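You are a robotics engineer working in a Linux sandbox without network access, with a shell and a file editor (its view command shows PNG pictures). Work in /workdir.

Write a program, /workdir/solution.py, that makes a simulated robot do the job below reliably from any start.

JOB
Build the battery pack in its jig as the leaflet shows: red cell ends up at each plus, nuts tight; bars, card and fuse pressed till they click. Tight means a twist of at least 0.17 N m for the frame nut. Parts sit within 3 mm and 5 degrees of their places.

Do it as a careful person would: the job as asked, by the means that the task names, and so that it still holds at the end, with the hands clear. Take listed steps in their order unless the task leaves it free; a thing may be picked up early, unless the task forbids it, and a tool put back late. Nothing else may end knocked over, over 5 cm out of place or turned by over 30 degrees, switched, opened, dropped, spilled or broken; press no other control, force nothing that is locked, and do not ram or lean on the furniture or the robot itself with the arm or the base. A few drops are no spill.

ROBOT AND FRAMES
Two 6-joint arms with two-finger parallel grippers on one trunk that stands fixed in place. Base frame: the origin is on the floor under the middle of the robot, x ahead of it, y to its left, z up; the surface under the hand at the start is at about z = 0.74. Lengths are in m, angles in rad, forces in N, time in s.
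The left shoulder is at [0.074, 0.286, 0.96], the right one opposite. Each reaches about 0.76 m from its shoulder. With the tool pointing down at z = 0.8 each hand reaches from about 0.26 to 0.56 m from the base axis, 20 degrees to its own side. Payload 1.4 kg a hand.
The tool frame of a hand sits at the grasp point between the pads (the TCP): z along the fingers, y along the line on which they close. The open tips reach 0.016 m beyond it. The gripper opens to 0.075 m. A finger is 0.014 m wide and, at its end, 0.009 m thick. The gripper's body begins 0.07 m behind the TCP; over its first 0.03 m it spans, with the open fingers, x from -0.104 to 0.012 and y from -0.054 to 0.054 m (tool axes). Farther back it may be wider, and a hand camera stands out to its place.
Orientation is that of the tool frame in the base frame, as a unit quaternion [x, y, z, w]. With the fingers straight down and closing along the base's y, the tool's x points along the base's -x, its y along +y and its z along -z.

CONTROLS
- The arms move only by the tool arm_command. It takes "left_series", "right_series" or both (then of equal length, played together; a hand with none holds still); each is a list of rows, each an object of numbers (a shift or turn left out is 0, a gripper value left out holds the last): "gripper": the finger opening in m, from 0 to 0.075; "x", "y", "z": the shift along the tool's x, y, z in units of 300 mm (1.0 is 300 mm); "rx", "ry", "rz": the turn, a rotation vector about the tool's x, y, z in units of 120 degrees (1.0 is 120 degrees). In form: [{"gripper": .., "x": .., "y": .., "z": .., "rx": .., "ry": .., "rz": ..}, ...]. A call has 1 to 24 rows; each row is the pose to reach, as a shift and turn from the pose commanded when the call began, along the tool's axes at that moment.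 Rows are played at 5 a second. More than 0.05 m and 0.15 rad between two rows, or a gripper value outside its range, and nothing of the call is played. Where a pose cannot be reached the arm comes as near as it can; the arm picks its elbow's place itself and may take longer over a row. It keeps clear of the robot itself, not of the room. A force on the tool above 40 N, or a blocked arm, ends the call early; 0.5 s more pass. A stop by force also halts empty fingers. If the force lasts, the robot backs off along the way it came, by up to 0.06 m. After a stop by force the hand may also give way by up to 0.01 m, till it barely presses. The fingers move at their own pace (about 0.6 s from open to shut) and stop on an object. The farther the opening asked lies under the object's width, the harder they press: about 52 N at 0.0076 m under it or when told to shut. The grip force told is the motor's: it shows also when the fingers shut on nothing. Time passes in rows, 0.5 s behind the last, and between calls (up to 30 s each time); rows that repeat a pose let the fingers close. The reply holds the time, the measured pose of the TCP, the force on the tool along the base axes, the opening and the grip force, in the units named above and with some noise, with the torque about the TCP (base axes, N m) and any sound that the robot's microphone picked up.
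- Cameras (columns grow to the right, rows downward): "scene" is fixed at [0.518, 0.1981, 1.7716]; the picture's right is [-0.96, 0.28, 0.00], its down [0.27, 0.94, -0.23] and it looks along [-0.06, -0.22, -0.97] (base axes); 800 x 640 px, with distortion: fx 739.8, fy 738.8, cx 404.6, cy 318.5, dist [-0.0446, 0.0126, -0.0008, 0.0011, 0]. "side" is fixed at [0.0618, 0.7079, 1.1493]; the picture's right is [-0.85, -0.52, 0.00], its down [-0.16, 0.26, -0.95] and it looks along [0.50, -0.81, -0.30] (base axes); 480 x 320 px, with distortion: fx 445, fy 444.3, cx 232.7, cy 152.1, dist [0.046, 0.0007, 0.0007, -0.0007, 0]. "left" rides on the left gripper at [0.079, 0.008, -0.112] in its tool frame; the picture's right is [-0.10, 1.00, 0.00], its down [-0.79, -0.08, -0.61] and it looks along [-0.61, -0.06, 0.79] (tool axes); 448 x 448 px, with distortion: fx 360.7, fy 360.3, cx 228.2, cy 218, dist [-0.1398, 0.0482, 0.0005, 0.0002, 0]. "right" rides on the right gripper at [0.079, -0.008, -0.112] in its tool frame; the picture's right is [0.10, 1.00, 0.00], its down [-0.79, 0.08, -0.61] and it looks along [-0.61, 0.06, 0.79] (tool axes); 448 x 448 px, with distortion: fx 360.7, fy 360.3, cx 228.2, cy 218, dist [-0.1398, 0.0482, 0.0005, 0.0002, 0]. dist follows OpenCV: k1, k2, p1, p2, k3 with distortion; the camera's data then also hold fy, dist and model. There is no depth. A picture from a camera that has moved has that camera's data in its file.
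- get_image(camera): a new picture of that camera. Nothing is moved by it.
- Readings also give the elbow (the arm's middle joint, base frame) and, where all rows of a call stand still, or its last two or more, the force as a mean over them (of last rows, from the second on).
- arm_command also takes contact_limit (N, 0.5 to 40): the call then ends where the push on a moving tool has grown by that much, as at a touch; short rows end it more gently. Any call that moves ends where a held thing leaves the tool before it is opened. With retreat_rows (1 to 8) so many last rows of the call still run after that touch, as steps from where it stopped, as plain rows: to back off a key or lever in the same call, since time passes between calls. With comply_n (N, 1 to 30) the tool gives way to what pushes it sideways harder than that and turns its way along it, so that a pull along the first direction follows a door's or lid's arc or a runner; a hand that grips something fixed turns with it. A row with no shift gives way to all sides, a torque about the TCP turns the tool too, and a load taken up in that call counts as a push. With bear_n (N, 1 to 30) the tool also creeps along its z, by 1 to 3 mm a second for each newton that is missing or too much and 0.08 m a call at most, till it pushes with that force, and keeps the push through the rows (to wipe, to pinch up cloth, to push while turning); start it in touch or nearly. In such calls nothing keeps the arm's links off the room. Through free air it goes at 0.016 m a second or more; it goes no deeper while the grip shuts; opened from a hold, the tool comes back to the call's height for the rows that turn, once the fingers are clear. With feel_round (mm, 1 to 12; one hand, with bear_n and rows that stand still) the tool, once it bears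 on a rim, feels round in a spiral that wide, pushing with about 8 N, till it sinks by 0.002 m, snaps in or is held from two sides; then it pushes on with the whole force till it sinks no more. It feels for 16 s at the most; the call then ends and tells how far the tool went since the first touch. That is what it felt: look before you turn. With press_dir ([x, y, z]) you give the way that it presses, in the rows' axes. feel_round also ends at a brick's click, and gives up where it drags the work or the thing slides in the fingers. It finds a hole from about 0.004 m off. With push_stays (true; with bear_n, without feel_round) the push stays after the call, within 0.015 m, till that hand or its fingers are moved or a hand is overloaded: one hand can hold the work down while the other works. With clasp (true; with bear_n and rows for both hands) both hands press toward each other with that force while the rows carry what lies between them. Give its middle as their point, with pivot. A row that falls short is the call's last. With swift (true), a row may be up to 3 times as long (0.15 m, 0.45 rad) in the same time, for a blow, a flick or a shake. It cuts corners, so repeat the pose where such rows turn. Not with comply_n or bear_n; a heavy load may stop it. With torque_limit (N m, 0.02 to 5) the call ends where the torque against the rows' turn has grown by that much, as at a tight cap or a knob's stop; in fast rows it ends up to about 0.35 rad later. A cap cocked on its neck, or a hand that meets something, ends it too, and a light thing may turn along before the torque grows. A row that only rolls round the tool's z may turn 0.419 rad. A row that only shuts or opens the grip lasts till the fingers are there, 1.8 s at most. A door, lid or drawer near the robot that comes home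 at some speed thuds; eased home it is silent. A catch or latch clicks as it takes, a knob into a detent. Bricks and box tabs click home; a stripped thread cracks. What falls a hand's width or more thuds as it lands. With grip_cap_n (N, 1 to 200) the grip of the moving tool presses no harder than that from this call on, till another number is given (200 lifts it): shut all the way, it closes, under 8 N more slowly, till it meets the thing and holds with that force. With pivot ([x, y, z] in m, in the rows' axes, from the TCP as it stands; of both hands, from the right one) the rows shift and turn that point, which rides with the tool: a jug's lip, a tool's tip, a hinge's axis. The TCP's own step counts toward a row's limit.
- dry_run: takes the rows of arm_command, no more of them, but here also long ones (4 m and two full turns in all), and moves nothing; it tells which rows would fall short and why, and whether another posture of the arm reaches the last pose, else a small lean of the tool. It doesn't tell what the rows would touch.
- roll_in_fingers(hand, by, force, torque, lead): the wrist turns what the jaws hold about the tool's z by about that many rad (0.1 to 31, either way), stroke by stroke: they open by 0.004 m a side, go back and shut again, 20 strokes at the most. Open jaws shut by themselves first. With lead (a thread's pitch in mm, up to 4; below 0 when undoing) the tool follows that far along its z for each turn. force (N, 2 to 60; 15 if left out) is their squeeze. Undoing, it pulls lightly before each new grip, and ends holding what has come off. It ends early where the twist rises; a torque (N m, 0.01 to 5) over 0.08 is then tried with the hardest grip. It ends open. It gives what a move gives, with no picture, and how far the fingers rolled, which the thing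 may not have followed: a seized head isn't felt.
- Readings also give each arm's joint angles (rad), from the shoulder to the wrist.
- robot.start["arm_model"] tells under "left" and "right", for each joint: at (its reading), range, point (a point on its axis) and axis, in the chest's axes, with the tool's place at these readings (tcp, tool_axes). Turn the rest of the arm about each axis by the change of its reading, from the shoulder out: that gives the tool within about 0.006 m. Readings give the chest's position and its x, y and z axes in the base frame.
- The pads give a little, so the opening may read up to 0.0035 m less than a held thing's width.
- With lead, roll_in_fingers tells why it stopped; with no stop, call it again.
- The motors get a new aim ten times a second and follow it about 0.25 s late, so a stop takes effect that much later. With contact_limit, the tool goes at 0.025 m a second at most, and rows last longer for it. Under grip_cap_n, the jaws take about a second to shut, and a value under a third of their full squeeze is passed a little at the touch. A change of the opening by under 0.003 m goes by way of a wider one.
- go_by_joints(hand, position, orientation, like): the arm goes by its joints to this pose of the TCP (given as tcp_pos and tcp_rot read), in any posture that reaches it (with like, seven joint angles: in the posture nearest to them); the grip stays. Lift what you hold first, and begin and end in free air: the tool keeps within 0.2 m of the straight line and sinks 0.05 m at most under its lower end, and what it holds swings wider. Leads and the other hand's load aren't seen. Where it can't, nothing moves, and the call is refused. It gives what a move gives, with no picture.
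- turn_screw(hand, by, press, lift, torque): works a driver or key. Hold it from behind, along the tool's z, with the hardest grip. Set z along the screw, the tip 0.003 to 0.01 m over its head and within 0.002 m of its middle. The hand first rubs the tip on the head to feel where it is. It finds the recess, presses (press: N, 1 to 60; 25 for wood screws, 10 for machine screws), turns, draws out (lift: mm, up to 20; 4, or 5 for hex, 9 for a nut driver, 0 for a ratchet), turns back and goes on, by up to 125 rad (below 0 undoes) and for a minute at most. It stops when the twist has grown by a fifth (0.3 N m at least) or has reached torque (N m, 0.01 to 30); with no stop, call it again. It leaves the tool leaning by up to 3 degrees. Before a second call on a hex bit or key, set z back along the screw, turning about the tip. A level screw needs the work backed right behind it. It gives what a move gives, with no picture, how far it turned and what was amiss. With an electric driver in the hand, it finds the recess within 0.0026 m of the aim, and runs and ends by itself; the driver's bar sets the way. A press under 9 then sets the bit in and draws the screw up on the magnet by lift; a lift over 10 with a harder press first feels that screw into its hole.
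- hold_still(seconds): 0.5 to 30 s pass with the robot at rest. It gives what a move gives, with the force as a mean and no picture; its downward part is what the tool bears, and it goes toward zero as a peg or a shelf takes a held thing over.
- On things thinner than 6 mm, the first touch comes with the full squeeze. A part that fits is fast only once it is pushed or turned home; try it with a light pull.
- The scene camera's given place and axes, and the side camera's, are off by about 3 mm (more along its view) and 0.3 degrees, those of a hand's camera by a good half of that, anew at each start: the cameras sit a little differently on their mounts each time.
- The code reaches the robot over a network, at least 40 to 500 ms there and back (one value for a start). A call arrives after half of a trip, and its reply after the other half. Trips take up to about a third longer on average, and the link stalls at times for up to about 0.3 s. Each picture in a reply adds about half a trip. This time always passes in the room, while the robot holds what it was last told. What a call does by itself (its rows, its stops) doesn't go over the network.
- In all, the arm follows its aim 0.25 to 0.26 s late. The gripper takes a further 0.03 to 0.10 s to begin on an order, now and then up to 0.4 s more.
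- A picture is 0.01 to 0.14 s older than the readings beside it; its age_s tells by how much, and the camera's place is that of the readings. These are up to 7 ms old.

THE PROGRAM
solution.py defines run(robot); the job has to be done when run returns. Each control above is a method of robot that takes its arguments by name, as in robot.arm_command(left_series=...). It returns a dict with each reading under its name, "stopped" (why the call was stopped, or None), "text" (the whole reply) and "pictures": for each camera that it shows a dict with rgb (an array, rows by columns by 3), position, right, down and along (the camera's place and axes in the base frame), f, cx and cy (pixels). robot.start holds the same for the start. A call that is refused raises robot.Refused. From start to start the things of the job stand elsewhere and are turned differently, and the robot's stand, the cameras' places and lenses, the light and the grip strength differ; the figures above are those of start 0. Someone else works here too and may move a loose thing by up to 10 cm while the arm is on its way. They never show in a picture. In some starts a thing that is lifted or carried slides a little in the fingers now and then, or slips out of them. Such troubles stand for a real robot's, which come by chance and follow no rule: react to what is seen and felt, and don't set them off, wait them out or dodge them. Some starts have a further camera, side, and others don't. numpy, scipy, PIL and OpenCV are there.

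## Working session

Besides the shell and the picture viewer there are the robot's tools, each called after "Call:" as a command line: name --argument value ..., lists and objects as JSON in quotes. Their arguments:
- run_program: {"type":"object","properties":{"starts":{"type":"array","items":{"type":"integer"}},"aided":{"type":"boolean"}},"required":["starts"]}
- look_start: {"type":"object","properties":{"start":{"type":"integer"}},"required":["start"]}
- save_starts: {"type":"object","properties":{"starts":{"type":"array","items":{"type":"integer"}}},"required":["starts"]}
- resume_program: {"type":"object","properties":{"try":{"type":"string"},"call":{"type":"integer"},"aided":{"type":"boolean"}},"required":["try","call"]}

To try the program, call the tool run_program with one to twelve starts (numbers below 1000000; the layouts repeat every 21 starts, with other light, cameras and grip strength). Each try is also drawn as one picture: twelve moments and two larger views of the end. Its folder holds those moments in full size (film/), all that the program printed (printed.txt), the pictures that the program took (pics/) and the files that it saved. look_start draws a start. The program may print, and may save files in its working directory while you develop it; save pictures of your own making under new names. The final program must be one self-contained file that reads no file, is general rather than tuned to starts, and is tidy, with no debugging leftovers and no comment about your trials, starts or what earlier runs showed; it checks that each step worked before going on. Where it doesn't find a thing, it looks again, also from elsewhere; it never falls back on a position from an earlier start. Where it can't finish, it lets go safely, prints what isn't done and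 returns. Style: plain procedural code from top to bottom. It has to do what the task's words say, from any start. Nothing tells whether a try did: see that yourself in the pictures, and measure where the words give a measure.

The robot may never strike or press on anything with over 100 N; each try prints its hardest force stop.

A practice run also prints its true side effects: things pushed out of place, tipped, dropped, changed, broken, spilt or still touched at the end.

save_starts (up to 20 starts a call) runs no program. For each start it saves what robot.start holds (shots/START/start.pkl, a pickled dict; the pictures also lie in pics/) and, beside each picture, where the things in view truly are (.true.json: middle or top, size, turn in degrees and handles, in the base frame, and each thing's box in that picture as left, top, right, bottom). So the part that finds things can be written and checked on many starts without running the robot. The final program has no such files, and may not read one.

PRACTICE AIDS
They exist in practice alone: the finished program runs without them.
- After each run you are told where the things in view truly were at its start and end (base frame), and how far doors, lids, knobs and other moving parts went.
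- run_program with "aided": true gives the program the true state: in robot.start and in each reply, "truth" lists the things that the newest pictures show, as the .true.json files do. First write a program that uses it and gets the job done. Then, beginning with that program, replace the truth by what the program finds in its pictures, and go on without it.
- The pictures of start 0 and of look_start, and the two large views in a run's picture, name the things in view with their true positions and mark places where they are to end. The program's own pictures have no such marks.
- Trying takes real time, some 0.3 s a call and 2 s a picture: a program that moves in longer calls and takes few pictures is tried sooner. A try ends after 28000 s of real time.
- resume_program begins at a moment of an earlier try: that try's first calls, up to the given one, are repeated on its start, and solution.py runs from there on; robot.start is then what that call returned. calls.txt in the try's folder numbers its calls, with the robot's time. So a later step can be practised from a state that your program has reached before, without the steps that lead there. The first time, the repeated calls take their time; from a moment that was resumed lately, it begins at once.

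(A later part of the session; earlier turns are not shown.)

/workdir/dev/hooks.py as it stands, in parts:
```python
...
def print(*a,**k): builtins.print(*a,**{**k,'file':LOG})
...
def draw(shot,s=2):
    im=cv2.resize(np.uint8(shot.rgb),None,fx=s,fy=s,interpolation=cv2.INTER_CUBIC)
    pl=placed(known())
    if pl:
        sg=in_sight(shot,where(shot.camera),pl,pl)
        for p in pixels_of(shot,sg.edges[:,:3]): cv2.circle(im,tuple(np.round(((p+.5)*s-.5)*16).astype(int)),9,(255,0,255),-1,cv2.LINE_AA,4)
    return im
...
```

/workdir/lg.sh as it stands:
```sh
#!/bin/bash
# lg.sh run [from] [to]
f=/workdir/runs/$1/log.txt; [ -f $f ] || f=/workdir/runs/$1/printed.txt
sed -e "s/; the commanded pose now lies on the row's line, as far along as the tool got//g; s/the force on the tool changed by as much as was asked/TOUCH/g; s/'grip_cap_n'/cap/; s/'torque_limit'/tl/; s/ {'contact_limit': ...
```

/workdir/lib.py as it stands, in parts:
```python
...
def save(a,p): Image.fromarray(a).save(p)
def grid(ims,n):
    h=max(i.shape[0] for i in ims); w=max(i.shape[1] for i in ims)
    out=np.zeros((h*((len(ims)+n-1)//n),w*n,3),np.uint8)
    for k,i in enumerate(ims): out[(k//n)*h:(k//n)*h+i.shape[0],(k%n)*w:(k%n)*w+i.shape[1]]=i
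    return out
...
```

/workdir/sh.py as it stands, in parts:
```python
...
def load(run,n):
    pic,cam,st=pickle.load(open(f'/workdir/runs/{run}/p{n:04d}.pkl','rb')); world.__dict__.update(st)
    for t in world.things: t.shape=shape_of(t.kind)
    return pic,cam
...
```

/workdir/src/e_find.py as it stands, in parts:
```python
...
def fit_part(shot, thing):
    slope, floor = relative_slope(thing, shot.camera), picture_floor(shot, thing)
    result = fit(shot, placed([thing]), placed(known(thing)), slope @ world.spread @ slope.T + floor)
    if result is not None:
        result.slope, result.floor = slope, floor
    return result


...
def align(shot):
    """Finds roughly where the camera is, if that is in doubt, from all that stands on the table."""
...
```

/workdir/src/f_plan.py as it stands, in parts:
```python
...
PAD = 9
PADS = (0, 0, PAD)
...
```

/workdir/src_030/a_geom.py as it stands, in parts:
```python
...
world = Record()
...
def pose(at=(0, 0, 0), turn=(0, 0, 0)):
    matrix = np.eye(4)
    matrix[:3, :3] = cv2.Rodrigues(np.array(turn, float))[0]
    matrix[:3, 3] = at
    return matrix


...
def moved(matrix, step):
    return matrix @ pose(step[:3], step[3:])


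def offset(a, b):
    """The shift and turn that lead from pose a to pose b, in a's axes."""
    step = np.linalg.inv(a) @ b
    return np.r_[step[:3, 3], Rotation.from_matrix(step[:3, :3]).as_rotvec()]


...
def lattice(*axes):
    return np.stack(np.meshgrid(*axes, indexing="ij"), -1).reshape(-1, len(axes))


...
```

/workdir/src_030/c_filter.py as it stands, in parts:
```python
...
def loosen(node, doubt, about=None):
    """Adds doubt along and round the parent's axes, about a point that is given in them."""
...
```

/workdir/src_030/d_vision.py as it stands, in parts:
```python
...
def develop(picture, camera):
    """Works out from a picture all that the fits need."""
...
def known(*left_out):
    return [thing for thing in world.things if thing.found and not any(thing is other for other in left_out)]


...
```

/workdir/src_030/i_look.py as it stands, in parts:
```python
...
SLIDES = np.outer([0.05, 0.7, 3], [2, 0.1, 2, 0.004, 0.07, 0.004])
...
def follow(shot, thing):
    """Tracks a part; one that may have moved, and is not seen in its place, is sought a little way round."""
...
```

View /workdir/v/a.png

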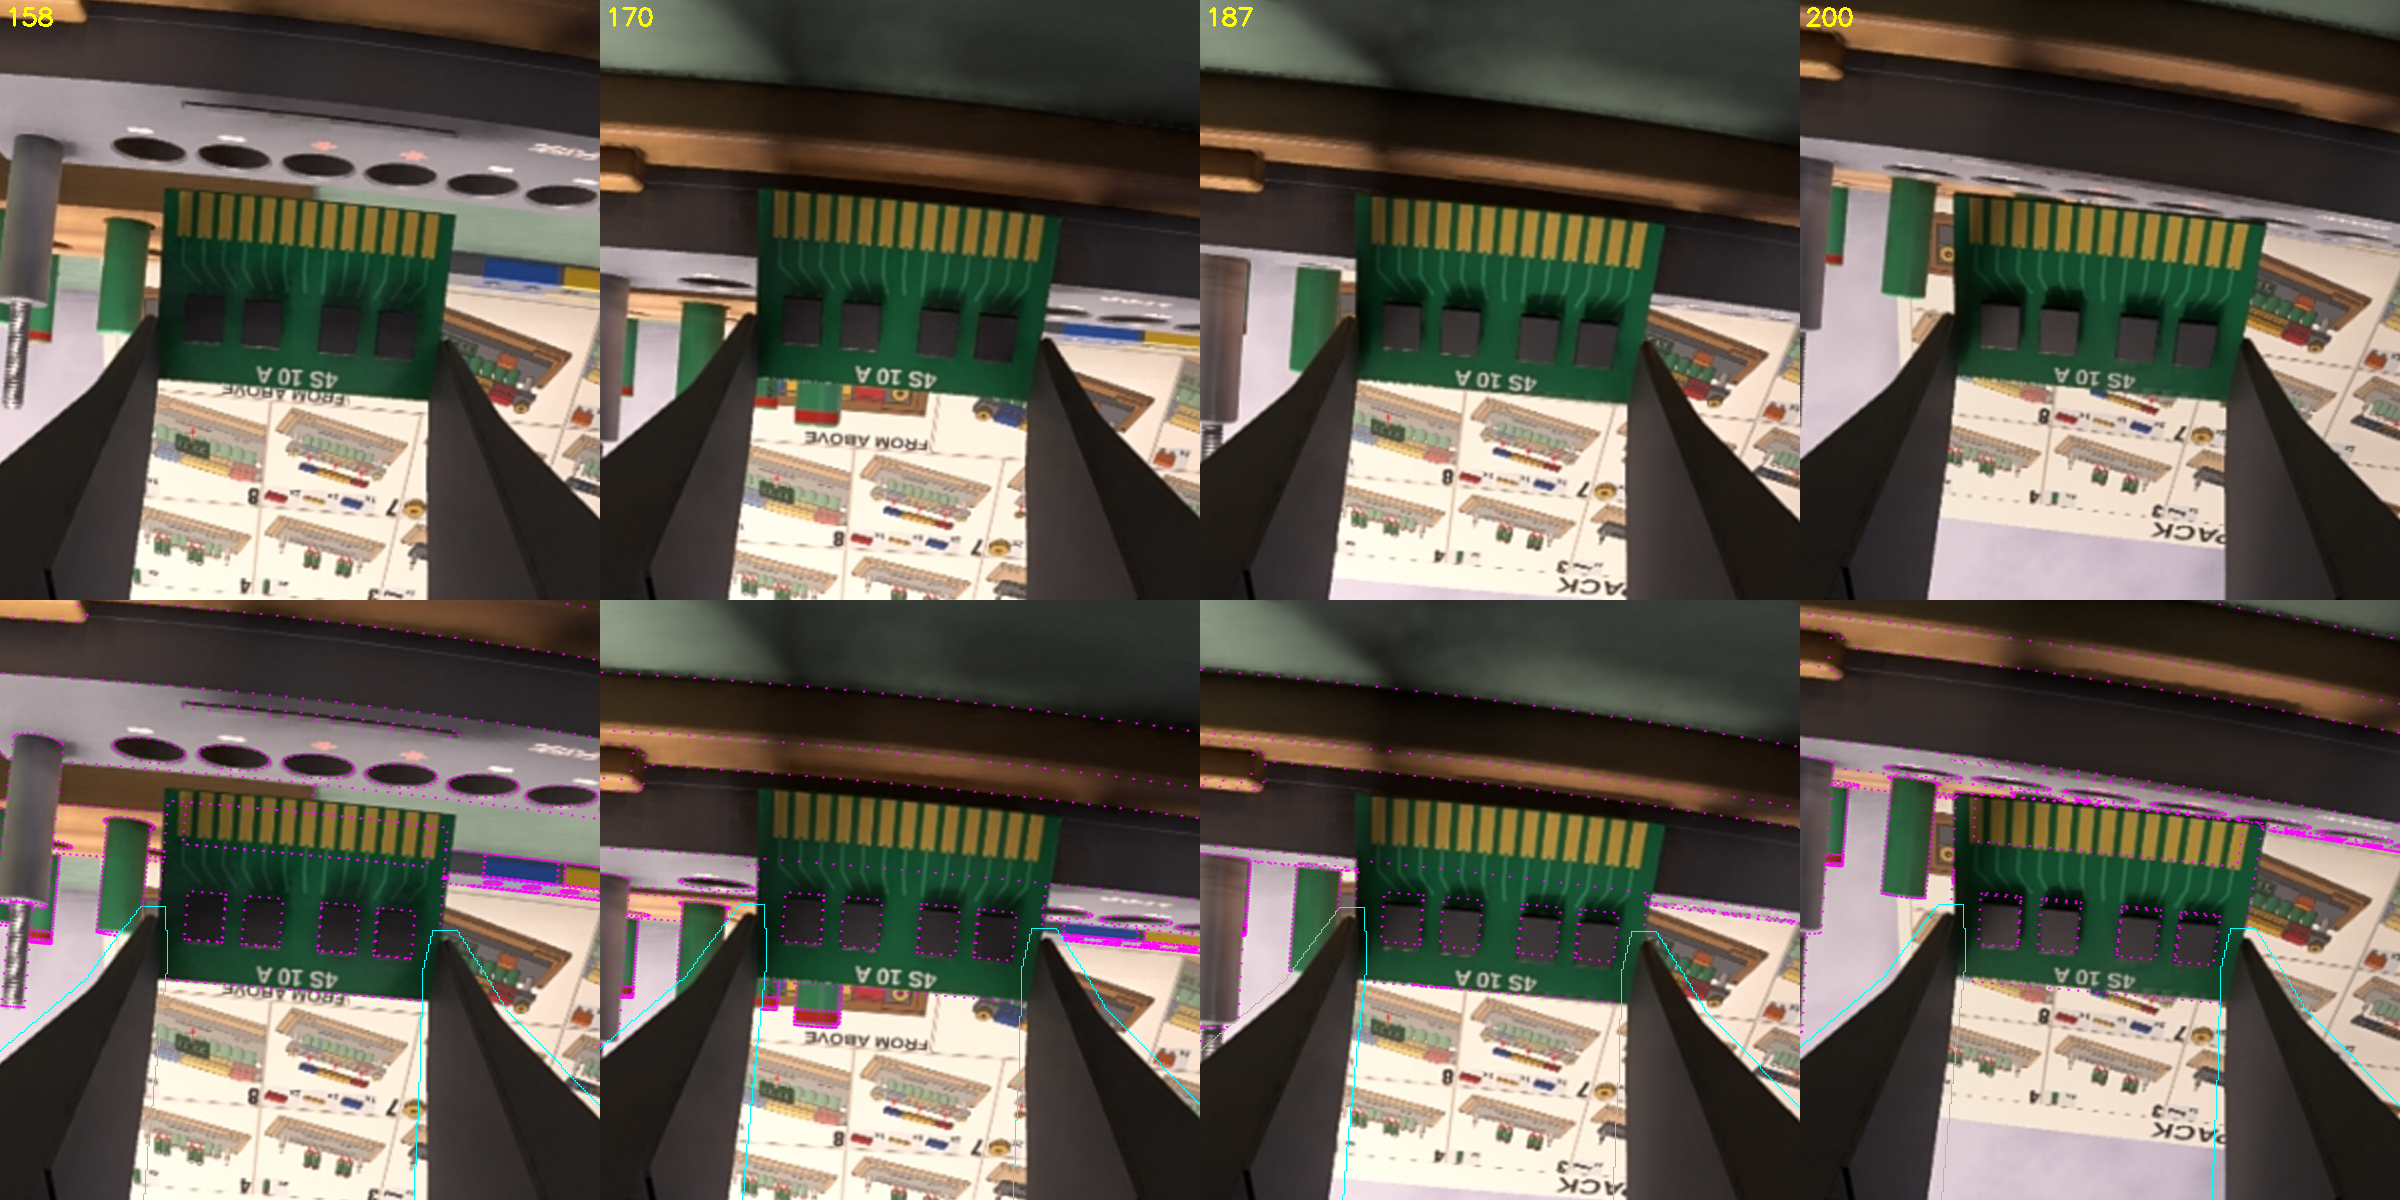

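```bash
cd /workdir && cat src/d_vision.py; cat sh.py
```

```text
# ---------------------------------------------------------------- pictures

def project(shot, points):
    """Pixels of points that are given in the camera's axes."""
    depth = np.maximum(points[..., 2], 5)
    x, y = points[..., 0] / depth, points[..., 1] / depth
    k1, k2, p1, p2, k3 = shot.dist
    r2 = np.minimum(x * x + y * y, 1.5)
    scale = 1 + r2 * (k1 + r2 * (k2 + r2 * k3))
    bent = [x * scale + 2 * p1 * x * y + p2 * (r2 + 2 * x * x), y * scale + p1 * (r2 + 2 * y * y) + 2 * p2 * x * y]
    return np.stack(bent, -1) * shot.focus + shot.centre


def pixels_of(shot, points):
    return project(shot, apply(np.linalg.inv(where(shot.camera)), points))


def sample(image, pixels, outside=0):
    """The image at a grid of pixels (rows by columns by 2)."""
    if not pixels.size:
        return np.zeros(pixels.shape[:2] + image.shape[2:], image.dtype)
    return cv2.remap(image, np.float32(pixels), None, cv2.INTER_LINEAR, borderValue=(outside,) * 4)


def blur(image, width):
    return cv2.GaussianBlur(image, (0, 0), width)


def fill(mask, pixels, value=1):
    cv2.fillConvexPoly(mask, cv2.convexHull(np.int32(np.round(np.clip(pixels, -9999, 9999)))), value)


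def tint_of(rgb):
    """Red against green, and yellow against blue, whatever the brightness."""
    red, green, blue = np.moveaxis(rgb, -1, 0)
    return np.stack([red - green, (red + green) / 2 - blue], -1) / (rgb.mean(-1, keepdims=True) + 12)


def gradients(rgb):
    smooth = blur(rgb, 0.6)
    return [cv2.Sobel(smooth, cv2.CV_32F, dx, 1 - dx, ksize=1) / 2 for dx in (1, 0)]


def edge_field(rgb):
    """Each pixel's edge as a vector at twice its angle, near 1 long where it is clear."""
    gx, gy = gradients(rgb)
    xx, yy, xy = (gx * gx).sum(2), (gy * gy).sum(2), (gx * gy).sum(2)
    faint = (0.05 * blur(rgb.mean(2), 2) + 3) ** 2
    return np.dstack([xx - yy, 2 * xy]) / (xx + yy + faint)[..., None]


def robot_mask(shot):
    """Where the robot hides the view."""
    mask = np.zeros(shot.rgb.shape[:2], np.uint8)
    for arm in world.arms:
        if shot.camera is arm.camera:
            for block in hand_blocks(arm.gap)[:-3]:
                fill(mask, project(shot, apply(np.linalg.inv(arm.camera.local), block)))
        elif shot.camera is world.scene:
            hand, joints = where(arm), bends(arm, arm.read)
            for block in hand_blocks(arm.gap):
                fill(mask, pixels_of(shot, apply(hand, block + 8 * np.sign(block - block.mean(0)))))
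            leans = np.cumsum(np.r_[0, joints[1:4]]) + (np.pi / 2, 0, 0, 0)
            links = np.c_[np.outer(np.sin(leans), (np.cos(joints[0]), np.sin(joints[0]))), np.cos(leans)]
            knots = arm.foot + np.cumsum(links * np.array(arm.links)[:, None], 0)
            for ends in zip(knots, knots[1:]):
                fill(mask, pixels_of(shot, np.vstack([end + 50 * lattice(BOTH, BOTH, BOTH) for end in ends])))
    return cv2.dilate(mask, np.ones((7, 7), np.uint8))


def white_balance(shot):
    """The gains that give the table, which is the greenest of the wide surfaces, its usual colour."""
    pixels = pixels_of(shot, lattice(np.arange(330, 630, 5), np.arange(-300, 300, 5), [table_level()]))[None]
    colours = sample(blur(shot.rgb, 1), pixels)[sample(shot.mask, pixels, 1) == 0]
    redness = tint_of(colours)[:, 0]
    gains = TABLE_RGB / np.median(colours[redness <= np.percentile(redness, 30)], 0)
    return np.float32(gains / gains.mean())


def develop(picture, camera):
    """Works out from a picture all that the fits need."""
    rgb = np.float32(picture["rgb"])
    shot = Record(camera=camera, rgb=rgb, dist=picture.get("dist", np.zeros(5)), gradients=gradients(rgb),
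                  focus=np.array([picture["f"], picture.get("fy", picture["f"])]),
                  centre=np.array([picture["cx"], picture["cy"]]), field=edge_field(rgb), likeness={})
    shot.mask = robot_mask(shot)
    if camera.balance is None:
        camera.balance = white_balance(shot)
    shot.tint = tint_of(blur(rgb, 0.7) * camera.balance)
    shot.glare = blur(np.float32(np.sort(rgb, 2)[..., 1] > 235), 0.7)
    return shot


def colour_map(shot, index):
    """From 0 to 1: how like a colour each pixel is."""
    if index not in shot.likeness:
        line, width, washed = list(COLOURS.values())[index]
        likeness = washed * shot.glare
        for start, end in np.float32([line[:-1], line[1:]]).transpose(1, 0, 2):
            share = np.clip((shot.tint - start) @ (end - start) / length(end - start) ** 2, 0, 1)[..., None]
            likeness = np.maximum(likeness, np.exp(-0.5 * (length(shot.tint - start - share * (end - start)) / width) ** 2))
        shot.likeness[index] = likeness
    return shot.likeness[index]


# ---------------------------------------------------------------- fitting parts to a picture

def is_hidden(eye, points, blockers):
    """Which points lie behind a solid of one of these (shape, pose) pairs."""
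    hidden = np.zeros(len(points), bool)
    rays = (points - eye) / length(points - eye)[:, None]
    for shape, place in blockers:
        middle = apply(place, shape.middle) - eye
        near = np.flatnonzero(middle @ middle - (rays @ middle) ** 2 < shape.radius ** 2)
        if not len(near):
            continue
        start = apply(np.linalg.inv(place), eye)
        ray = (points[near] - eye) @ place[:3, :3] + 1e-9
        for solid in shape.solids:
            a, b = (solid.low + 0.3 - start) / ray, (solid.high - 0.3 - start) / ray
            enter, leave = np.minimum(a, b).max(1), np.maximum(a, b).min(1)
            if solid.round:
                away, radius = start[:2] - (solid.low + solid.high)[:2] / 2, (solid.high - solid.low)[0] / 2 - 0.3
                square, dot = (ray[:, :2] ** 2).sum(1), ray[:, :2] @ away
                half = np.sqrt(np.maximum(dot ** 2 - square * (away @ away - radius ** 2), 0))
                enter, leave = np.maximum(enter, (-dot - half) / square), np.minimum(leave, (half - dot) / square)
            hidden[near] |= np.maximum(enter, 0) < np.minimum(leave, 1)
    return hidden


def facing_edges(shape, place, eye):
    """The edge samples of a shape that face the eye, as rows of point and direction."""
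    toward = apply(np.linalg.inv(place), eye) - shape.edges[:, :3]
    a, b = ((toward * shape.edges[:, k:k + 3]).sum(1) > 0 for k in (6, 9))
    rows = shape.edges[np.where(shape.edges[:, 12] > 0, a != b, a | b)]
    return np.c_[apply(place, rows[:, :3]), rows[:, 3:6] @ place[:3, :3].T]


def in_sight(shot, camera, subjects, blockers):
    """The edge samples and colour probes of these (shape, pose) pairs that a camera at this pose sees."""
    edges, probes, colours, eye = [], [], [], camera[:3, 3]
    for shape, place in subjects:
        edges.append(facing_edges(shape, place, eye))
        toward = apply(np.linalg.inv(place), eye) - shape.probes[:, :3]
        facing = np.flatnonzero((toward * shape.probes[:, 3:]).sum(1) > 0.4 * length(toward))
        facing = facing[np.random.default_rng(0).permutation(len(facing))[:150]]
        probes.append(apply(place, shape.probes[facing, :3]))
        colours.append(shape.colours[facing])
    edges, probes, colours = np.vstack(edges), np.vstack(probes), np.concatenate(colours)
    points = np.vstack([edges[:, :3], probes])
    local = apply(np.linalg.inv(camera), points)
    pixels = project(shot, local)
    seen = (length(local[:, :2]) < 1.1 * local[:, 2]) & (sample(shot.mask, pixels[None], 1)[0] == 0)
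    seen &= ((pixels > 4) & (pixels < np.array(shot.mask.shape[::-1]) - 5)).all(1)
    seen[seen] = ~is_hidden(eye, points[seen], blockers)
    on_edge, on_face = seen[:len(edges)], seen[len(edges):]
    return Record(edges=edges[on_edge], probes=probes[on_face], colours=colours[on_face], share=on_edge.sum() / max(len(on_edge), 1))


def flow(shot, view, points):
    """The pixels of points, and how they move with a small motion of the frame they are given in."""
    pixels = project(shot, apply(view, points))
    shifts = np.stack([project(shot, apply(view, points + 0.01 * e)) - pixels for e in np.eye(3)], -1) / 0.01
    return pixels, np.concatenate([shifts, np.cross(points[:, None], shifts)], -1)


def edge_flow(shot, view, edges):
    """As flow, with each sample's normal and length in the picture."""
    pixels, slopes = flow(shot, view, edges[:, :3])
    along = np.einsum("nij,nj->ni", slopes[..., :3], edges[:, 3:])
    size = length(along) + 1e-9
    return pixels, slopes, along[:, ::-1] * (1, -1) / size[:, None], size


def rough_search(shot, view, sight, prior):
    """The motion within the prior that best lays the model over the picture's edges and colours."""
    pixels, slopes, normals, size = edge_flow(shot, view, sight.edges[::len(sight.edges) // 250 + 1])
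    doubled = np.float32(np.c_[normals[:, 0] ** 2 - normals[:, 1] ** 2, 2 * normals.prod(1)] * size[:, None] / size.sum())
    every = len(sight.probes) // 80 + 1
    spots, spot_slopes = flow(shot, view, sight.probes[::every])
    colours = sight.colours[::every]
    root = np.linalg.cholesky(prior)
    _, widths, modes = np.linalg.svd((slopes @ root).reshape(-1, 6) / np.sqrt(len(pixels)), full_matrices=False)
    modes, best, reach = root @ modes.T / widths, np.zeros(6), 3 * widths
    while reach[0] > 1.6:
        step = 1.5
        while np.prod(2 * (reach // step) + 1) > 5000:
            step *= 1.15
        tries = best + lattice(*[np.arange(-n, n + 1) * step for n in reach // step])
        motions = np.float32(tries @ modes.T)
        moved_pixels = (motions @ np.float32(slopes).reshape(-1, 6).T).reshape(len(tries), -1, 2) + np.float32(pixels)
        score = sample(blur(shot.field, 0.5 * step), moved_pixels).reshape(len(tries), -1) @ doubled.ravel()
        score *= max(1, step / 2.5)
        for colour in set(colours):
            moved_spots = spots[colours == colour] + np.einsum("nij,tj->tni", spot_slopes[colours == colour], motions)
            score += 0.5 * sample(colour_map(shot, colour), moved_spots).sum(1) / len(spots)
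        best = tries[np.argmax(score - 0.006 * ((tries / widths) ** 2).sum(1))]
        reach = np.minimum(reach, step if step > 1.5 else 0)
    return modes @ best


def nearest_edges(shot, pixels, normals, reach):
    """How far along its normal each sample finds an edge in the picture, and how clear that is (0 to 1)."""
    steps = np.arange(-reach - 0.5, reach + 0.6, 0.5)
    line = pixels[:, None] + normals[:, None] * steps[:, None]
    aside = (normals[:, ::-1] * (1, -1))[:, None]
    gx, gy = (sum(sample(image, line + k * aside) for k in (-1, 0, 1)) / 3 for image in shot.gradients)
    nx, ny = normals.T[:, :, None, None]
    across, along = length(gx * nx + gy * ny), length(gx * ny - gy * nx)
    faint = 0.02 * sample(shot.rgb, line).mean((1, 2))[:, None] + 2
    inner = across[:, 1:-1]
    peak = (inner >= across[:, :-2]) & (inner > across[:, 2:]) & (inner > faint) & (inner > 1.5 * along[:, 1:-1])
    merit = peak * np.sqrt(np.minimum(inner, 30)) * np.exp(-(steps[1:-1] / reach) ** 2)
    best = merit.argmax(1) + 1
    a, b, c = (across[np.arange(len(pixels)), best + k] for k in (-1, 0, 1))
    clarity = (merit.max(1) > 0) * np.minimum(0.4 * b / faint[:, 0], 1)
    return steps[best] + 0.25 * (a - c) / np.minimum(a - 2 * b + c, -1e-6), clarity


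def fine_search(shot, view, edges, prior, motion):
    """Draws the model's edges onto the picture's: the motion, its information and the share that fits."""
    stiffness = np.linalg.inv(prior)
    for reach in (3, 2.5, 2):
        pixels, slopes, normals, size = edge_flow(shot, moved(view, motion), edges)
        misses, found = nearest_edges(shot, pixels, normals, reach)
        rows, worth, step = np.einsum("ni,nij->nj", normals, slopes), np.minimum(size, 6) / 3, np.zeros(6)
        for _ in range(4):
            weights = worth * found / (1 + ((misses - rows @ step) * 2.5 / reach) ** 2) ** 2
            weight = rows.T @ (rows * weights[:, None])
            step = np.linalg.solve(weight + stiffness, rows.T @ (weights * misses) - stiffness @ motion)
        motion = motion + step
    return motion, weight, np.average(found * (np.abs(misses - rows @ step) < 1), weights=worth)


def colour_match(shot, view, sight):
    """From 0 to 1: how well the colours agree, away from the blurred edges. The worst colour counts most."""
    spots, outline = project(shot, apply(view, sight.probes)), project(shot, apply(view, sight.edges[:, :3]))
    clear = np.minimum(length(spots[:, None] - outline).min(1) / 2.5, 1) ** 2 + 1e-6
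    matches, weights = [0.5], [0.5]
    for colour in set(sight.colours):
        own = sight.colours == colour
        likeness = sample(colour_map(shot, colour), spots[None, own])[0]
        matches.append(np.average(np.r_[likeness, 0.5], weights=np.r_[clear[own], 0.5]))
        weights.append(min(clear[own].sum(), 12))
    return 1 / np.average(1 / (np.array(matches) + 0.2), weights=weights) - 0.2


def fit(shot, subjects, blockers, prior):
    """Fits (shape, pose) pairs to a picture as one body. The motion is given in the first one's frame."""
    into = np.linalg.inv(subjects[0][1])
    subjects, blockers = ([(shape, into @ place) for shape, place in pairs] for pairs in (subjects, blockers))
    camera = into @ where(shot.camera)
    view = np.linalg.inv(camera)
    sight = in_sight(shot, camera, subjects, subjects + blockers)
    if len(sight.edges) < 15:
        return None
    motion = rough_search(shot, view, sight, prior)
    sight = in_sight(shot, np.linalg.inv(moved(view, motion)), subjects, subjects + blockers)
    if len(sight.edges) < 15:
        return None
    motion, weight, support = fine_search(shot, view, sight.edges, prior, motion)
    colour = colour_match(shot, moved(view, motion), sight)
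    return Record(motion=motion, weight=weight, support=support, colour=colour, share=sight.share,
                  quality=support + 0.6 * colour)


def relative_slope(node, camera):
    """How a node moves against the camera, in its own axes, with the filter's states."""
    place, slope = locate(node)
    return np.linalg.inv(adjoint(place)) @ (slope - locate(camera)[1])


def known(*left_out):
    return [thing for thing in world.things if thing.found and not any(thing is other for other in left_out)]


def placed(things):
    return [(thing.shape, where(thing)) for thing in things]

# usage: sh.py run n1 n2 ... : replays the looks and draws overlays (prefix r: raw)
from lib import *
def load(run,n):
    pic,cam,st=pickle.load(open(f'/workdir/runs/{run}/p{n:04d}.pkl','rb')); world.__dict__.update(st)
    for t in world.things: t.shape=shape_of(t.kind)
    return pic,cam
def relook(run,n):
    pic,cam=load(run,n)
    class Rb:
        def get_image(s,camera): return {'pictures':{camera:pic},'text':''}
    world.robot=Rb()
    return look(cam.parent) if cam.parent else develop(pic,cam)
if __name__=='__main__':
    ims=[]
    for a in sys.argv[2:]:
        shot=relook(sys.argv[1],int(a.lstrip('r'))); s=2 if shot.camera.parent else 1
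        im=cv2.resize(np.uint8(shot.rgb),None,fx=s,fy=s,interpolation=cv2.INTER_CUBIC) if a[0]=='r' else draw(shot,s)
        if len(sys.argv)>6: im=cv2.resize(im,None,fx=.7,fy=.7,interpolation=cv2.INTER_AREA)
        cv2.putText(im,a,(5,25),0,.8,(255,255,0),2); ims.append(im)
    save(grid(ims,2 if len(ims)<5 else 3),'/workdir/v/a.png')
```

```bash
cd /workdir && sed -n 1,110p src/e_find.py; cat lib.py; sed -n 78,155p src/b_parts.py
```

```text
# ---------------------------------------------------------------- following the parts

def verdict(result):
    """True if a fit shows its part, False if the part is clearly not there, None if it cannot tell."""
    if result is None or result.share < 0.15:
        return None
    if result.support > 0.4 and result.colour > 0.25 and result.quality > 0.8:
        return True
    return False if result.share > 0.4 and (result.quality < 0.6 or result.support < 0.35) else None


def picture_floor(shot, thing):
    """What one picture cannot tell about a part, however many edges agree: its distance most of all,
    and its tilt where it is flat and seen face on."""
    ray = apply(np.linalg.inv(where(thing)), where(shot.camera)[:3, 3]) - thing.shape.middle
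    pixel, along = length(ray) / shot.focus[0], ray / length(ray)
    root = np.zeros((6, 10))
    root[:, :6] = np.diag(pixel * np.repeat([0.2, 0.3 / thing.shape.radius], 3))
    root[:3, 6] = ray * 0.3 * pixel / thing.shape.radius
    root[3:, 7:] = (np.eye(3) - np.outer(along, along)) * 1.5 * pixel / np.ptp(np.vstack(thing.shape.corners) @ along)
    root = adjoint(pose(thing.shape.middle)) @ root
    return root @ root.T


def fit_part(shot, thing):
    slope, floor = relative_slope(thing, shot.camera), picture_floor(shot, thing)
    result = fit(shot, placed([thing]), placed(known(thing)), slope @ world.spread @ slope.T + floor)
    if result is not None:
        result.slope, result.floor = slope, floor
    return result


def track(shot, thing):
    """Fits one part and, if it is seen, takes the fit in."""
    result = thing.result = fit_part(shot, thing)
    if verdict(result):
        correct(result.slope, result.motion, result.floor, result.weight)
    return verdict(result)


def calibrate_camera(shot, arm):
    """Finds where a hand's camera sits from the outline of the fingers."""
    edges = np.array([np.r_[start + part * (end - start), (end - start) * 1.5 / length(end - start)]
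                      for side in BOTH for line in [(FINGER_OUTLINE + (0, arm.gap / 2, 0)) * (1, side, 1)]
                      for start, end in zip(line, line[1:]) for part in evenly(0, 1, 1.5 / length(end - start))])
    slope, floor = relative_slope(arm, arm.camera), np.diag([0.2, 0.2, 0.4, 0.002, 0.002, 0.002]) ** 2
    view, prior = np.linalg.inv(arm.camera.local), slope @ world.spread @ slope.T + floor
    motion = rough_search(shot, view, Record(edges=edges, probes=np.zeros((0, 3)), colours=np.zeros(0)), prior)
    motion, weight, support = fine_search(shot, view, edges, prior, motion)
    if support > 0.5:
        correct(slope, motion, floor, weight)
        shot.mask = robot_mask(shot)


def align(shot):
    """Finds roughly where the camera is, if that is in doubt, from all that stands on the table."""
    things = [thing for thing in known() if thing.parent.kind != "arm"]
    if not things:
        return
    slope, floor = relative_slope(things[0], shot.camera), np.diag(np.repeat([1.5, 0.006], 3) ** 2)
    prior = slope @ world.spread @ slope.T
    result = fit(shot, placed(things), [], prior + floor) if np.trace(prior[:3, :3]) > 4 ** 2 else None
    if result is not None and result.support > 0.35:
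        correct(slope, result.motion, floor, result.weight)


# ---------------------------------------------------------------- the table from above

CELL = 2
MAP_X, MAP_Y = np.arange(100, 950, CELL), np.arange(-650, 650, CELL)


def map_index(points):
    """The row and column of the table's maps at these points."""
    return (points[..., :2] - np.float32((MAP_X[0], MAP_Y[0]))) / CELL


def table_level():
    return world.table.local[2, 3]


def plan_view(shot, height):
    """For each cell of the maps, the pixel that shows it if it lies so high above the table."""
    points = lattice(MAP_X, MAP_Y, [table_level() + height]).reshape(len(MAP_X), len(MAP_Y), 3)
    local = apply(np.linalg.inv(where(shot.camera)), points)
    return np.where((length(local[..., :2]) < 1.1 * local[..., 2])[..., None], project(shot, local), -9)


def silhouettes(shot, things, margin):
    mask = np.zeros_like(shot.mask)
    view = np.linalg.inv(where(shot.camera))
    for shape, place in placed(things):
        for corners in shape.corners:
            local = apply(view @ place, corners)
            if (length(local[:, :2]) < 1.2 * local[:, 2]).any():
                fill(mask, project(shot, local))
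    return cv2.dilate(mask, np.ones((2 * margin + 1,) * 2, np.uint8))


def survey_table(shot):
    """Maps the table top, and the heights of what stands on it and is not a part of the job."""
    pixels = plan_view(shot, 0)
    in_view = sample(shot.mask, pixels, 1) == 0
    bare = in_view & (length(blur(sample(shot.tint, pixels), 1) - tint_of(TABLE_RGB)) < 0.075)
    square = np.ones((3, 3), np.uint8)
    bare = cv2.morphologyEx(np.uint8(bare), cv2.MORPH_OPEN, square)
    if world.top is None:
        _, labels, sizes, _ = cv2.connectedComponentsWithStats(bare)
        world.top = np.zeros_like(bare)
import pickle,time,sys,os,glob
def source(parts):
    return ''.join(open(f'/workdir/src/{p}.py').read() for p in parts)
PARTS=['a_geom','col']+sorted(os.path.basename(p)[:-3] for p in glob.glob('/workdir/src/[b-y]_*.py'))
for p in PARTS: exec(compile(open(f'/workdir/src/{p}.py').read(),p+'.py','exec'))
from PIL import Image
np.set_printoptions(linewidth=200,suppress=True,precision=2)
def save(a,p): Image.fromarray(a).save(p)
def grid(ims,n):
    h=max(i.shape[0] for i in ims); w=max(i.shape[1] for i in ims)
    out=np.zeros((h*((len(ims)+n-1)//n),w*n,3),np.uint8)
    for k,i in enumerate(ims): out[(k//n)*h:(k//n)*h+i.shape[0],(k%n)*w:(k%n)*w+i.shape[1]]=i
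    return out
def getviews(run):
    L,s=pickle.load(open(f'/workdir/runs/{run}/log.pkl','rb')); V=[]
    for l in L:
        if 'pic' in l[2]:
            c=dict(l[2]['pic']); c['name']=l[1]['camera']; c['state']=l[2]['state']; V.append(c)
    return V,s
def logged(c):
    for a in world.arms:
        note_pose(a,camera_pose(c)@np.linalg.inv(a.mount) if a.name==c['name'] else read_pose(c['state'],a.name)); a.gap=1000*c['state'][a.name+'_finger_gap']
    return develop(c,world.scene if c['name']=='scene' else [a for a in world.arms if a.name==c['name']][0].camera)
def draw(shot,s=2,extra=()):
    im=cv2.resize(np.uint8(shot.rgb),None,fx=s,fy=s,interpolation=cv2.INTER_CUBIC)
    cs,_=cv2.findContours(cv2.resize(shot.mask,None,fx=s,fy=s),cv2.RETR_LIST,cv2.CHAIN_APPROX_NONE); cv2.drawContours(im,cs,-1,(0,255,255),1)
    pl=placed(known())+list(extra)
    if pl:
        sg=in_sight(shot,where(shot.camera),pl,pl)
        for p in pixels_of(shot,sg.edges[:,:3]): cv2.circle(im,tuple(np.round(((p+.5)*s-.5)*16).astype(int)),9,(255,0,255),-1,cv2.LINE_AA,4)
    return im
def logrun(k): return getviews(f'008_start{k}' if k<12 else f'009_start{k}')


def outline_of(solid):
    """The corners of a solid's cross-section."""
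    middle, half = (solid.high + solid.low)[:2] / 2, (solid.high - solid.low)[:2] / 2
    if not solid.round:
        return middle + half * np.array([(-1, -1), (1, -1), (1, 1), (-1, 1)])
    angles = np.arange(24) * np.pi / 12
    return middle + 1.005 * half * np.c_[np.cos(angles), np.sin(angles)]


def is_inside(solid, points, margin):
    away = np.abs(points - (solid.high + solid.low) / 2) / ((solid.high - solid.low) / 2 + margin)
    return (away.max(1) < 1) & ((length(away[:, :2]) < 1) | (not solid.round))


def edges_of(solid, step):
    """Rows of point, direction times length, the two face normals, and 1 if it is only a contour."""
    rows, up = [], np.array([0, 0, 1.0])
    size = solid.high - solid.low
    ring = np.c_[outline_of(solid), np.zeros(24 if solid.round else 4)]
    sides = np.roll(ring, -1, 0) - ring
    normals = np.cross(sides, up) / length(sides)[:, None]

    def line(start, along, face, other, contour=0):
        parts = evenly(0, 1, step / length(along))
        rows.extend(np.r_[start + part * along, along / len(parts), face, other, contour] for part in parts)

    for i, (corner, side) in enumerate(zip(ring, sides)):
        if length(side) > 1 or solid.round:
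            line(corner + solid.high[2] * up, side, up, normals[i])
            if size[2] > 1:
                line(corner + solid.low[2] * up, side, -up, normals[i])
        if size[2] > 1:
            line(corner + solid.low[2] * up, size[2] * up, normals[i - 1], normals[i], solid.round)
    return np.array(rows)


def faces_of(solid, step):
    """Rows of point and normal, spread over the surface."""
    rows = []
    for axis in (2,) if solid.round else (0, 1, 2):
        for sign, level in ((-1, solid.low[axis]), (1, solid.high[axis])):
            spans = [[level] if k == axis else evenly(solid.low[k], solid.high[k], step) for k in range(3)]
            rows += [np.r_[point, sign * np.eye(3)[axis]] for point in lattice(*spans)]
    if solid.round and not is_print(solid):
        ring = outline_of(solid)[::2]
        normals = (ring - ring.mean(0)) / length(ring - ring.mean(0))[:, None]
        rows += [np.r_[point, z, normal, 0] for point, normal in zip(0.99 * ring + 0.01 * ring.mean(0), normals)
                 for z in evenly(solid.low[2], solid.high[2], step)]
    rows = np.array(rows)
    return rows[is_inside(solid, rows[:, :3], 0.01)]


@cache
def shape_of(kind):
    solids = SOLIDS[kind]
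    corners = [np.array([(*xy, z) for xy in outline_of(s) for z in (s.low[2], s.high[2])]) for s in solids]
    low, high = np.vstack(corners).min(0), np.vstack(corners).max(0)
    step = 2 if length(high - low) < 100 else 3.5
    edges, probes, colours = [], [], []
    for solid in solids:
        lines, faces = edges_of(solid, step), faces_of(solid, step)
        for other in solids:
            if other is not solid:
                margin = 1.5 * (is_print(other) and not is_print(solid))
                faces = faces[~is_inside(other, faces[:, :3] + 0.05 * faces[:, 3:], margin)]
                covered = is_inside(other, lines[:, :3] + 0.3 * (lines[:, 6:9] - lines[:, 9:12]), 0) & (lines[:, 12] == 0)
                lines[covered, 6:9] = lines[covered, 9:12]
        edges.append(lines)
        if solid.colour:
            probes.append(faces)
            colours += [list(COLOURS).index(solid.colour)] * len(faces)
    return Record(edges=np.vstack(edges), probes=np.vstack(probes), colours=np.array(colours),
                  solids=[s for s in solids if not is_print(s)],
                  corners=[c for c, s in zip(corners, solids) if not is_print(s)],
                  middle=(low + high) / 2, radius=length(high - low) / 2)
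```

```bash
cd /workdir && cat > y1.py <<'E'
from sh import *
for a in sys.argv[2:]:
    pic,cam=load(sys.argv[1],int(a)); arm=cam.parent; t=arm.held
    shot=develop(pic,cam); align(shot)
    for o in known():
        if o is t: break
        follow(shot,o)
    before=world.spread.copy(); loc=t.local.copy()
    for doubt in SLIDES:
        loosen(t,doubt,PADS); r=fit_part(shot,t); world.spread=before.copy()
        print(a,'class',doubt[0],'sup %.2f col %.2f q %.2f'%(r.support,r.colour,r.quality),r.motion*[1,1,1,57,57,57])
    for ang in (-.6,-.45,-.3,-.15,.15,.3,.45,.6):
        t.local=pose(PADS,(0,ang,0))@pose((0,0,-PAD))@loc
        loosen(t,SLIDES[1],PADS); r=fit_part(shot,t); world.spread=before.copy()
        if r: print('   turn',ang,'sup %.2f col %.2f q %.2f'%(r.support,r.colour,r.quality),r.motion*[1,1,1,57,57,57])
E
OMP_NUM_THREADS=1 python y1.py 031_start171 158 160; W=200 ./lg.sh 031_start171 120 157 | grep -v "^  [0-9]* t"
```

```text
158 class 0.1 sup 0.52 col 0.86 q 1.04 [-1.9  -0.01  0.12  0.01  3.39  1.27]
158 class 1.4 sup 0.52 col 0.85 q 1.03 [-6.34 -0.09 -0.82 -0.22 11.14  1.4 ]
158 class 6.0 sup 0.45 col 0.86 q 0.96 [-6.93 -0.    0.88 -0.09 15.62  0.92]
   turn -0.6 sup 0.49 col 0.80 q 0.97 [-5.87 -0.26 -2.13 -0.67  3.92 -0.37]
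   turn -0.45 sup 0.47 col 0.80 q 0.95 [-1.01  0.12 -1.25  0.21 -4.57  0.55]
   turn -0.3 sup 0.52 col 0.85 q 1.02 [-5.47  0.04 -1.34  0.02  7.85  0.27]
   turn -0.15 sup 0.52 col 0.86 q 1.03 [-6.98  0.01 -0.41  0.02 10.87  0.72]
   turn 0.15 sup 0.50 col 0.85 q 1.01 [-1.39 -0.06 -0.4  -0.25  3.22  1.24]
   turn 0.3 sup 0.62 col 0.84 q 1.12 [ 2.76  0.07  0.09 -0.01 -2.41  0.6 ]
   turn 0.45 sup 0.62 col 0.84 q 1.13 [ 6.8   0.03  1.71 -0.2  -7.88  0.95]
   turn 0.6 sup 0.56 col 0.83 q 1.06 [ 7.01  0.07  2.52  0.07 -9.67  0.06]
160 class 0.1 sup 0.50 col 0.90 q 1.04 [-1.7  -0.01  0.13 -0.01  2.68  1.  ]
160 class 1.4 sup 0.56 col 0.89 q 1.09 [-6.05  0.01 -0.95  0.07 10.98  1.06]
160 class 6.0 sup 0.39 col 0.88 q 0.92 [-8.7  -0.59  0.11 -1.38 15.01 -1.1 ]
   turn -0.6 sup 0.47 col 0.88 q 0.99 [-6.28 -0.11 -1.47 -0.33  3.39 -0.09]
   turn -0.45 sup 0.45 col 0.88 q 0.98 [-1.15  0.04 -0.93  0.03 -5.03  0.29]
   turn -0.3 sup 0.49 col 0.90 q 1.03 [-5.72  0.01 -1.14 -0.04  7.61  0.08]
   turn -0.15 sup 0.50 col 0.89 q 1.03 [-6.87 -0.   -0.3   0.   10.21  0.82]
   turn 0.15 sup 0.59 col 0.88 q 1.12 [-1.35  0.07 -0.73  0.03  4.02  0.57]
   turn 0.3 sup 0.57 col 0.87 q 1.10 [ 3.11 -0.13  0.17 -0.42 -2.41  1.95]
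   turn 0.45 sup 0.58 col 0.87 q 1.10 [ 6.21 -0.21  1.63 -0.59 -7.13  1.39]
   turn 0.6 sup 0.47 col 0.87 q 0.99 [ 6.46 -0.21  2.25 -0.62 -6.43  0.81]
    AIM [-0.6 0] 12.7
  124 look r hand [1.5 -2.1 -0.4 0.3 0.1 -0.1] card 0.64/0.85[-1.6 0.1 -0.3 0.3 2.3 -0.2]
  128 look r hand [-0.8 -0.8 0.9 0.2 0 0.2] holder 0.82/0.49[0.5 0.2 0.3 0.1 0.1 -0.1] card 0.68/0.79[-0.7 -0.1 0 0 1.0 -0.1] plus cell!!none
      lower card [-0.4 -2.2 17.0] -> [0.3 -2.5 15.0][-2.9 -0.7 0]
      bear_down card [0.3 -2.5 15.0] -> [2.4 1.7 8.8][-3.8 -1.3 0.1]
      lower card [1.5 0.5 9.5] -> [1.7 -0.2 5.2][-0.2 -0.3 -0.3]
  138 look r hand [0.9 -0.1 -1.0 0 -0.2 0] holder 0.81/0.56[-2.8 0.6 -0.2 -0.1 0 -0.1] card 0.69/0.81[0.0 0 0.1 0 0.1 0]
TRIAL card edge roll 0.05 aim -0.6 n138 h 5.4 5.5 [3.5 -0.9 5.4][-0.1 -0.4 -0.1]
    AIM [-3.0 0] 12.7
  140 look r hand [0.1 -0.8 0.5 0.2 0.1 0.1] holder 0.80/0.52[0.7 0.1 0.3 0 0 -0.2] card 0.57/0.80[0.0 0 0.2 0 0.2 0.1]
  143 look r hand [0.5 -0.4 -0.7 0.1 0 0] holder 0.78/0.46[-0.4 -0.1 -0.1 0 0 0] card 0.55/0.80[0 0 0.1 0 0.2 0]
      lower card [-2.7 -2.6 16.6] -> [2.8 0.9 15.9][-2.1 -1.5 -0.7]
      bear_down card [2.8 0.9 15.9] -> [8.5 4.3 14.6][-2.4 -3.4 -1.4]
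      lower card [-2.9 -3.0 12.2] -> [-4.3 -3.8 3.6][-1.3 1.3 0.2]
  155 look r hand [1.3 -0.6 -0.7 -0.2 -0.3 0.2] card 0.81/0.92[-0.4 0 0 0 0.4 0]
TRIAL card edge roll 0.05 aim -3.0 n155 h 4.3 3.7 [-5.8 -4.3 3.0][-1.0 1.4 0.3]
    AIM [-1.8 0] 12.7
```

```bash
cd /workdir && W=200 ./lg.sh 031_start171 105 125; cat > y2.py <<'E'
from sh import *
ims=[]
for a in sys.argv[2:]:
    pic,cam=load(sys.argv[1],int(a)); arm=cam.parent; t=arm.held
    shot=develop(pic,cam); align(shot)
    for o in known():
        if o is t: break
        follow(shot,o)
    before=world.spread.copy(); loc=t.local.copy(); R=[]
    for ang,dx,dz in lattice(np.arange(-.3,.7,.1),(-8,-4,0,4,8),(-8,-4,0,4,8)):
        t.local=pose(np.add(PADS,(dx,0,dz)),(0,ang,0))@pose((0,0,-PAD))@loc
        loosen(t,SLIDES[1]*.7,PADS); r=fit_part(shot,t); world.spread=before.copy()
        if r: R.append((r.quality,r.support,ang,dx,dz,r.motion,moved(t.local,r.motion)))
    R.sort(key=lambda r:-r[0])
    for r in R[:5]: print(a,np.round(r[:5],2),offset(loc,r[6])*[1,1,1,57,57,57])
    for L in (loc,R[0][6]):
        t.local=L; ims.append(draw(shot,3)[250:950,250:1050])
save(grid(ims,2),'v/a.png')
E
OMP_NUM_THREADS=1 python y2.py 031_start171 124 158
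```

```text
  105 look l hand [-0.2 -1.0 0 0.1 0 0.1] 
   search fuse 1.05 None [((0.9), '[347.2 -24.5 755.1]', (0.0))]
  106 t288 l n8 d[200.4 146.1 -5.5] got[196.2 145.7 -7.6] F[0.6 0.4 -0.5] gap74.5  
  107 look l hand [-0.3 0.7 0.9 0 0.2 -0.2] 
   search fuse 1.05 None []
  108 t292 l n4 d[-95.2 -1.4 2.8] got[-93.7 0.2 2.2] F[3.0 -1.1 -0.9] gap74.5  
  109 look l hand [-0.5 1.2 -0.4 -0.1 0.1 -0.2] 
   search fuse 1.05 None []
  110 t295 l n4 d[-101.9 -3.2 0.3] got[-101.3 -3.3 1.7] F[4.0 -0.5 0.2] gap74.5  
  111 look l hand [-0.2 0.2 -0.6 0.1 -0.1 0] 
   search fuse 1.05 None []
  112 t300 l n13 d[-46.8 394.7 90.1] got[-47.6 394.2 86.2] F[0.3 1.0 -1.5] gap74.5  
PICK w61 to holder lean 0.00 card right at[495.9 -357.0 743.5] cost 10.2 legs 1 pitch 49/50 pad[-7.0 0 34.0]
  114 t306 r n12 d[277.1 164.6 -157.1] got[275.0 164.6 -155.4] F[0.3 0.2 1.2] gap75.0  
  115 look r hand [1.3 0.1 -1.6 0 0.1 0.2] card 0.87/0.75[0.6 0.1 0.1 0.2 0.3 -0.3]
  116 t309 r n4 d[5.1 -0.3 -21.6] got[4.8 0.8 -22.8] F[-2.3 -0.1 0.3] gap75.0  
  117 look r hand [0.4 -1.1 -0.6 0.1 -0.1 0] 
  118 t311 r n3 d[0.8 -0.3 -18.7] got[2.0 -0.9 -18.9] F[-1.6 0.6 0.9] gap75.0  
  119 t312 r n2 d[-1.4 0.4 0] got[-1.8 1.4 -1.0] F[0.9 -1.0 -1.0] gap75.0  
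  120 t314 r n2 d[0.4 -1.0 0.9] got[0.3 -1.1 0.9] F[0.0 0.2 -0.9] gap75.0  
  121 t315 r n3 d[0 0 0] got[0.3 -0.3 1.0] F[-1.2 0.3 0] gap58.8  
  122 t317 r n4 d[-0.1 0.5 40.0] got[-0.6 0.6 38.8] F[0.0 -0.2 -2.8] gap58.8  
  123 t322 r n18 d[-151.5 250.6 1.1] got[-150.4 251.3 1.5] F[0.7 1.4 0.8] gap58.8  
    AIM [-0.6 0] 12.7
  124 look r hand [1.5 -2.1 -0.4 0.3 0.1 -0.1] card 0.64/0.85[-1.6 0.1 -0.3 0.3 2.3 -0.2]
  125 t325 r n3 d[-0.5 0.5 -13.6] got[-0.6 0.8 -14.0] F[-0.2 0 0.6] gap58.8  
124 [ 1.25  0.75 -0.1   0.   -4.  ] [-4.35 -0.38 -0.06 -0.3   5.44 -1.82]
124 [ 1.24  0.73  0.2  -8.    4.  ] [-4.61  0.05 -0.18 -0.33 13.29 -2.57]
124 [ 1.24  0.73  0.4  -4.    4.  ] [-5.03  0.21  0.06  0.29 14.3  -0.15]
124 [ 1.23  0.72  0.2  -4.   -4.  ] [-5.91  0.13  0.5  -0.31 13.4  -2.47]
124 [ 1.22  0.71  0.3  -4.    4.  ] [-4.11 -0.09 -0.16 -0.44 11.13 -2.95]
158 [ 1.14  0.63  0.1  -4.    4.  ] [-7.03  0.02 -1.41  0.06 15.07  1.  ]
158 [1.13 0.63 0.3  0.   4.  ] [-7.5   0.03 -1.3   0.09 15.95  0.92]
158 [1.13 0.63 0.2  0.   8.  ] [-7.11  0.04 -1.4   0.09 16.1   0.73]
158 [ 1.13  0.62  0.3  -4.    4.  ] [-7.61  0.02 -1.27  0.1  16.46  1.  ]
158 [1.12 0.62 0.3  0.   0.  ] [-7.66  0.05 -1.24  0.05 14.81  0.48]
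```

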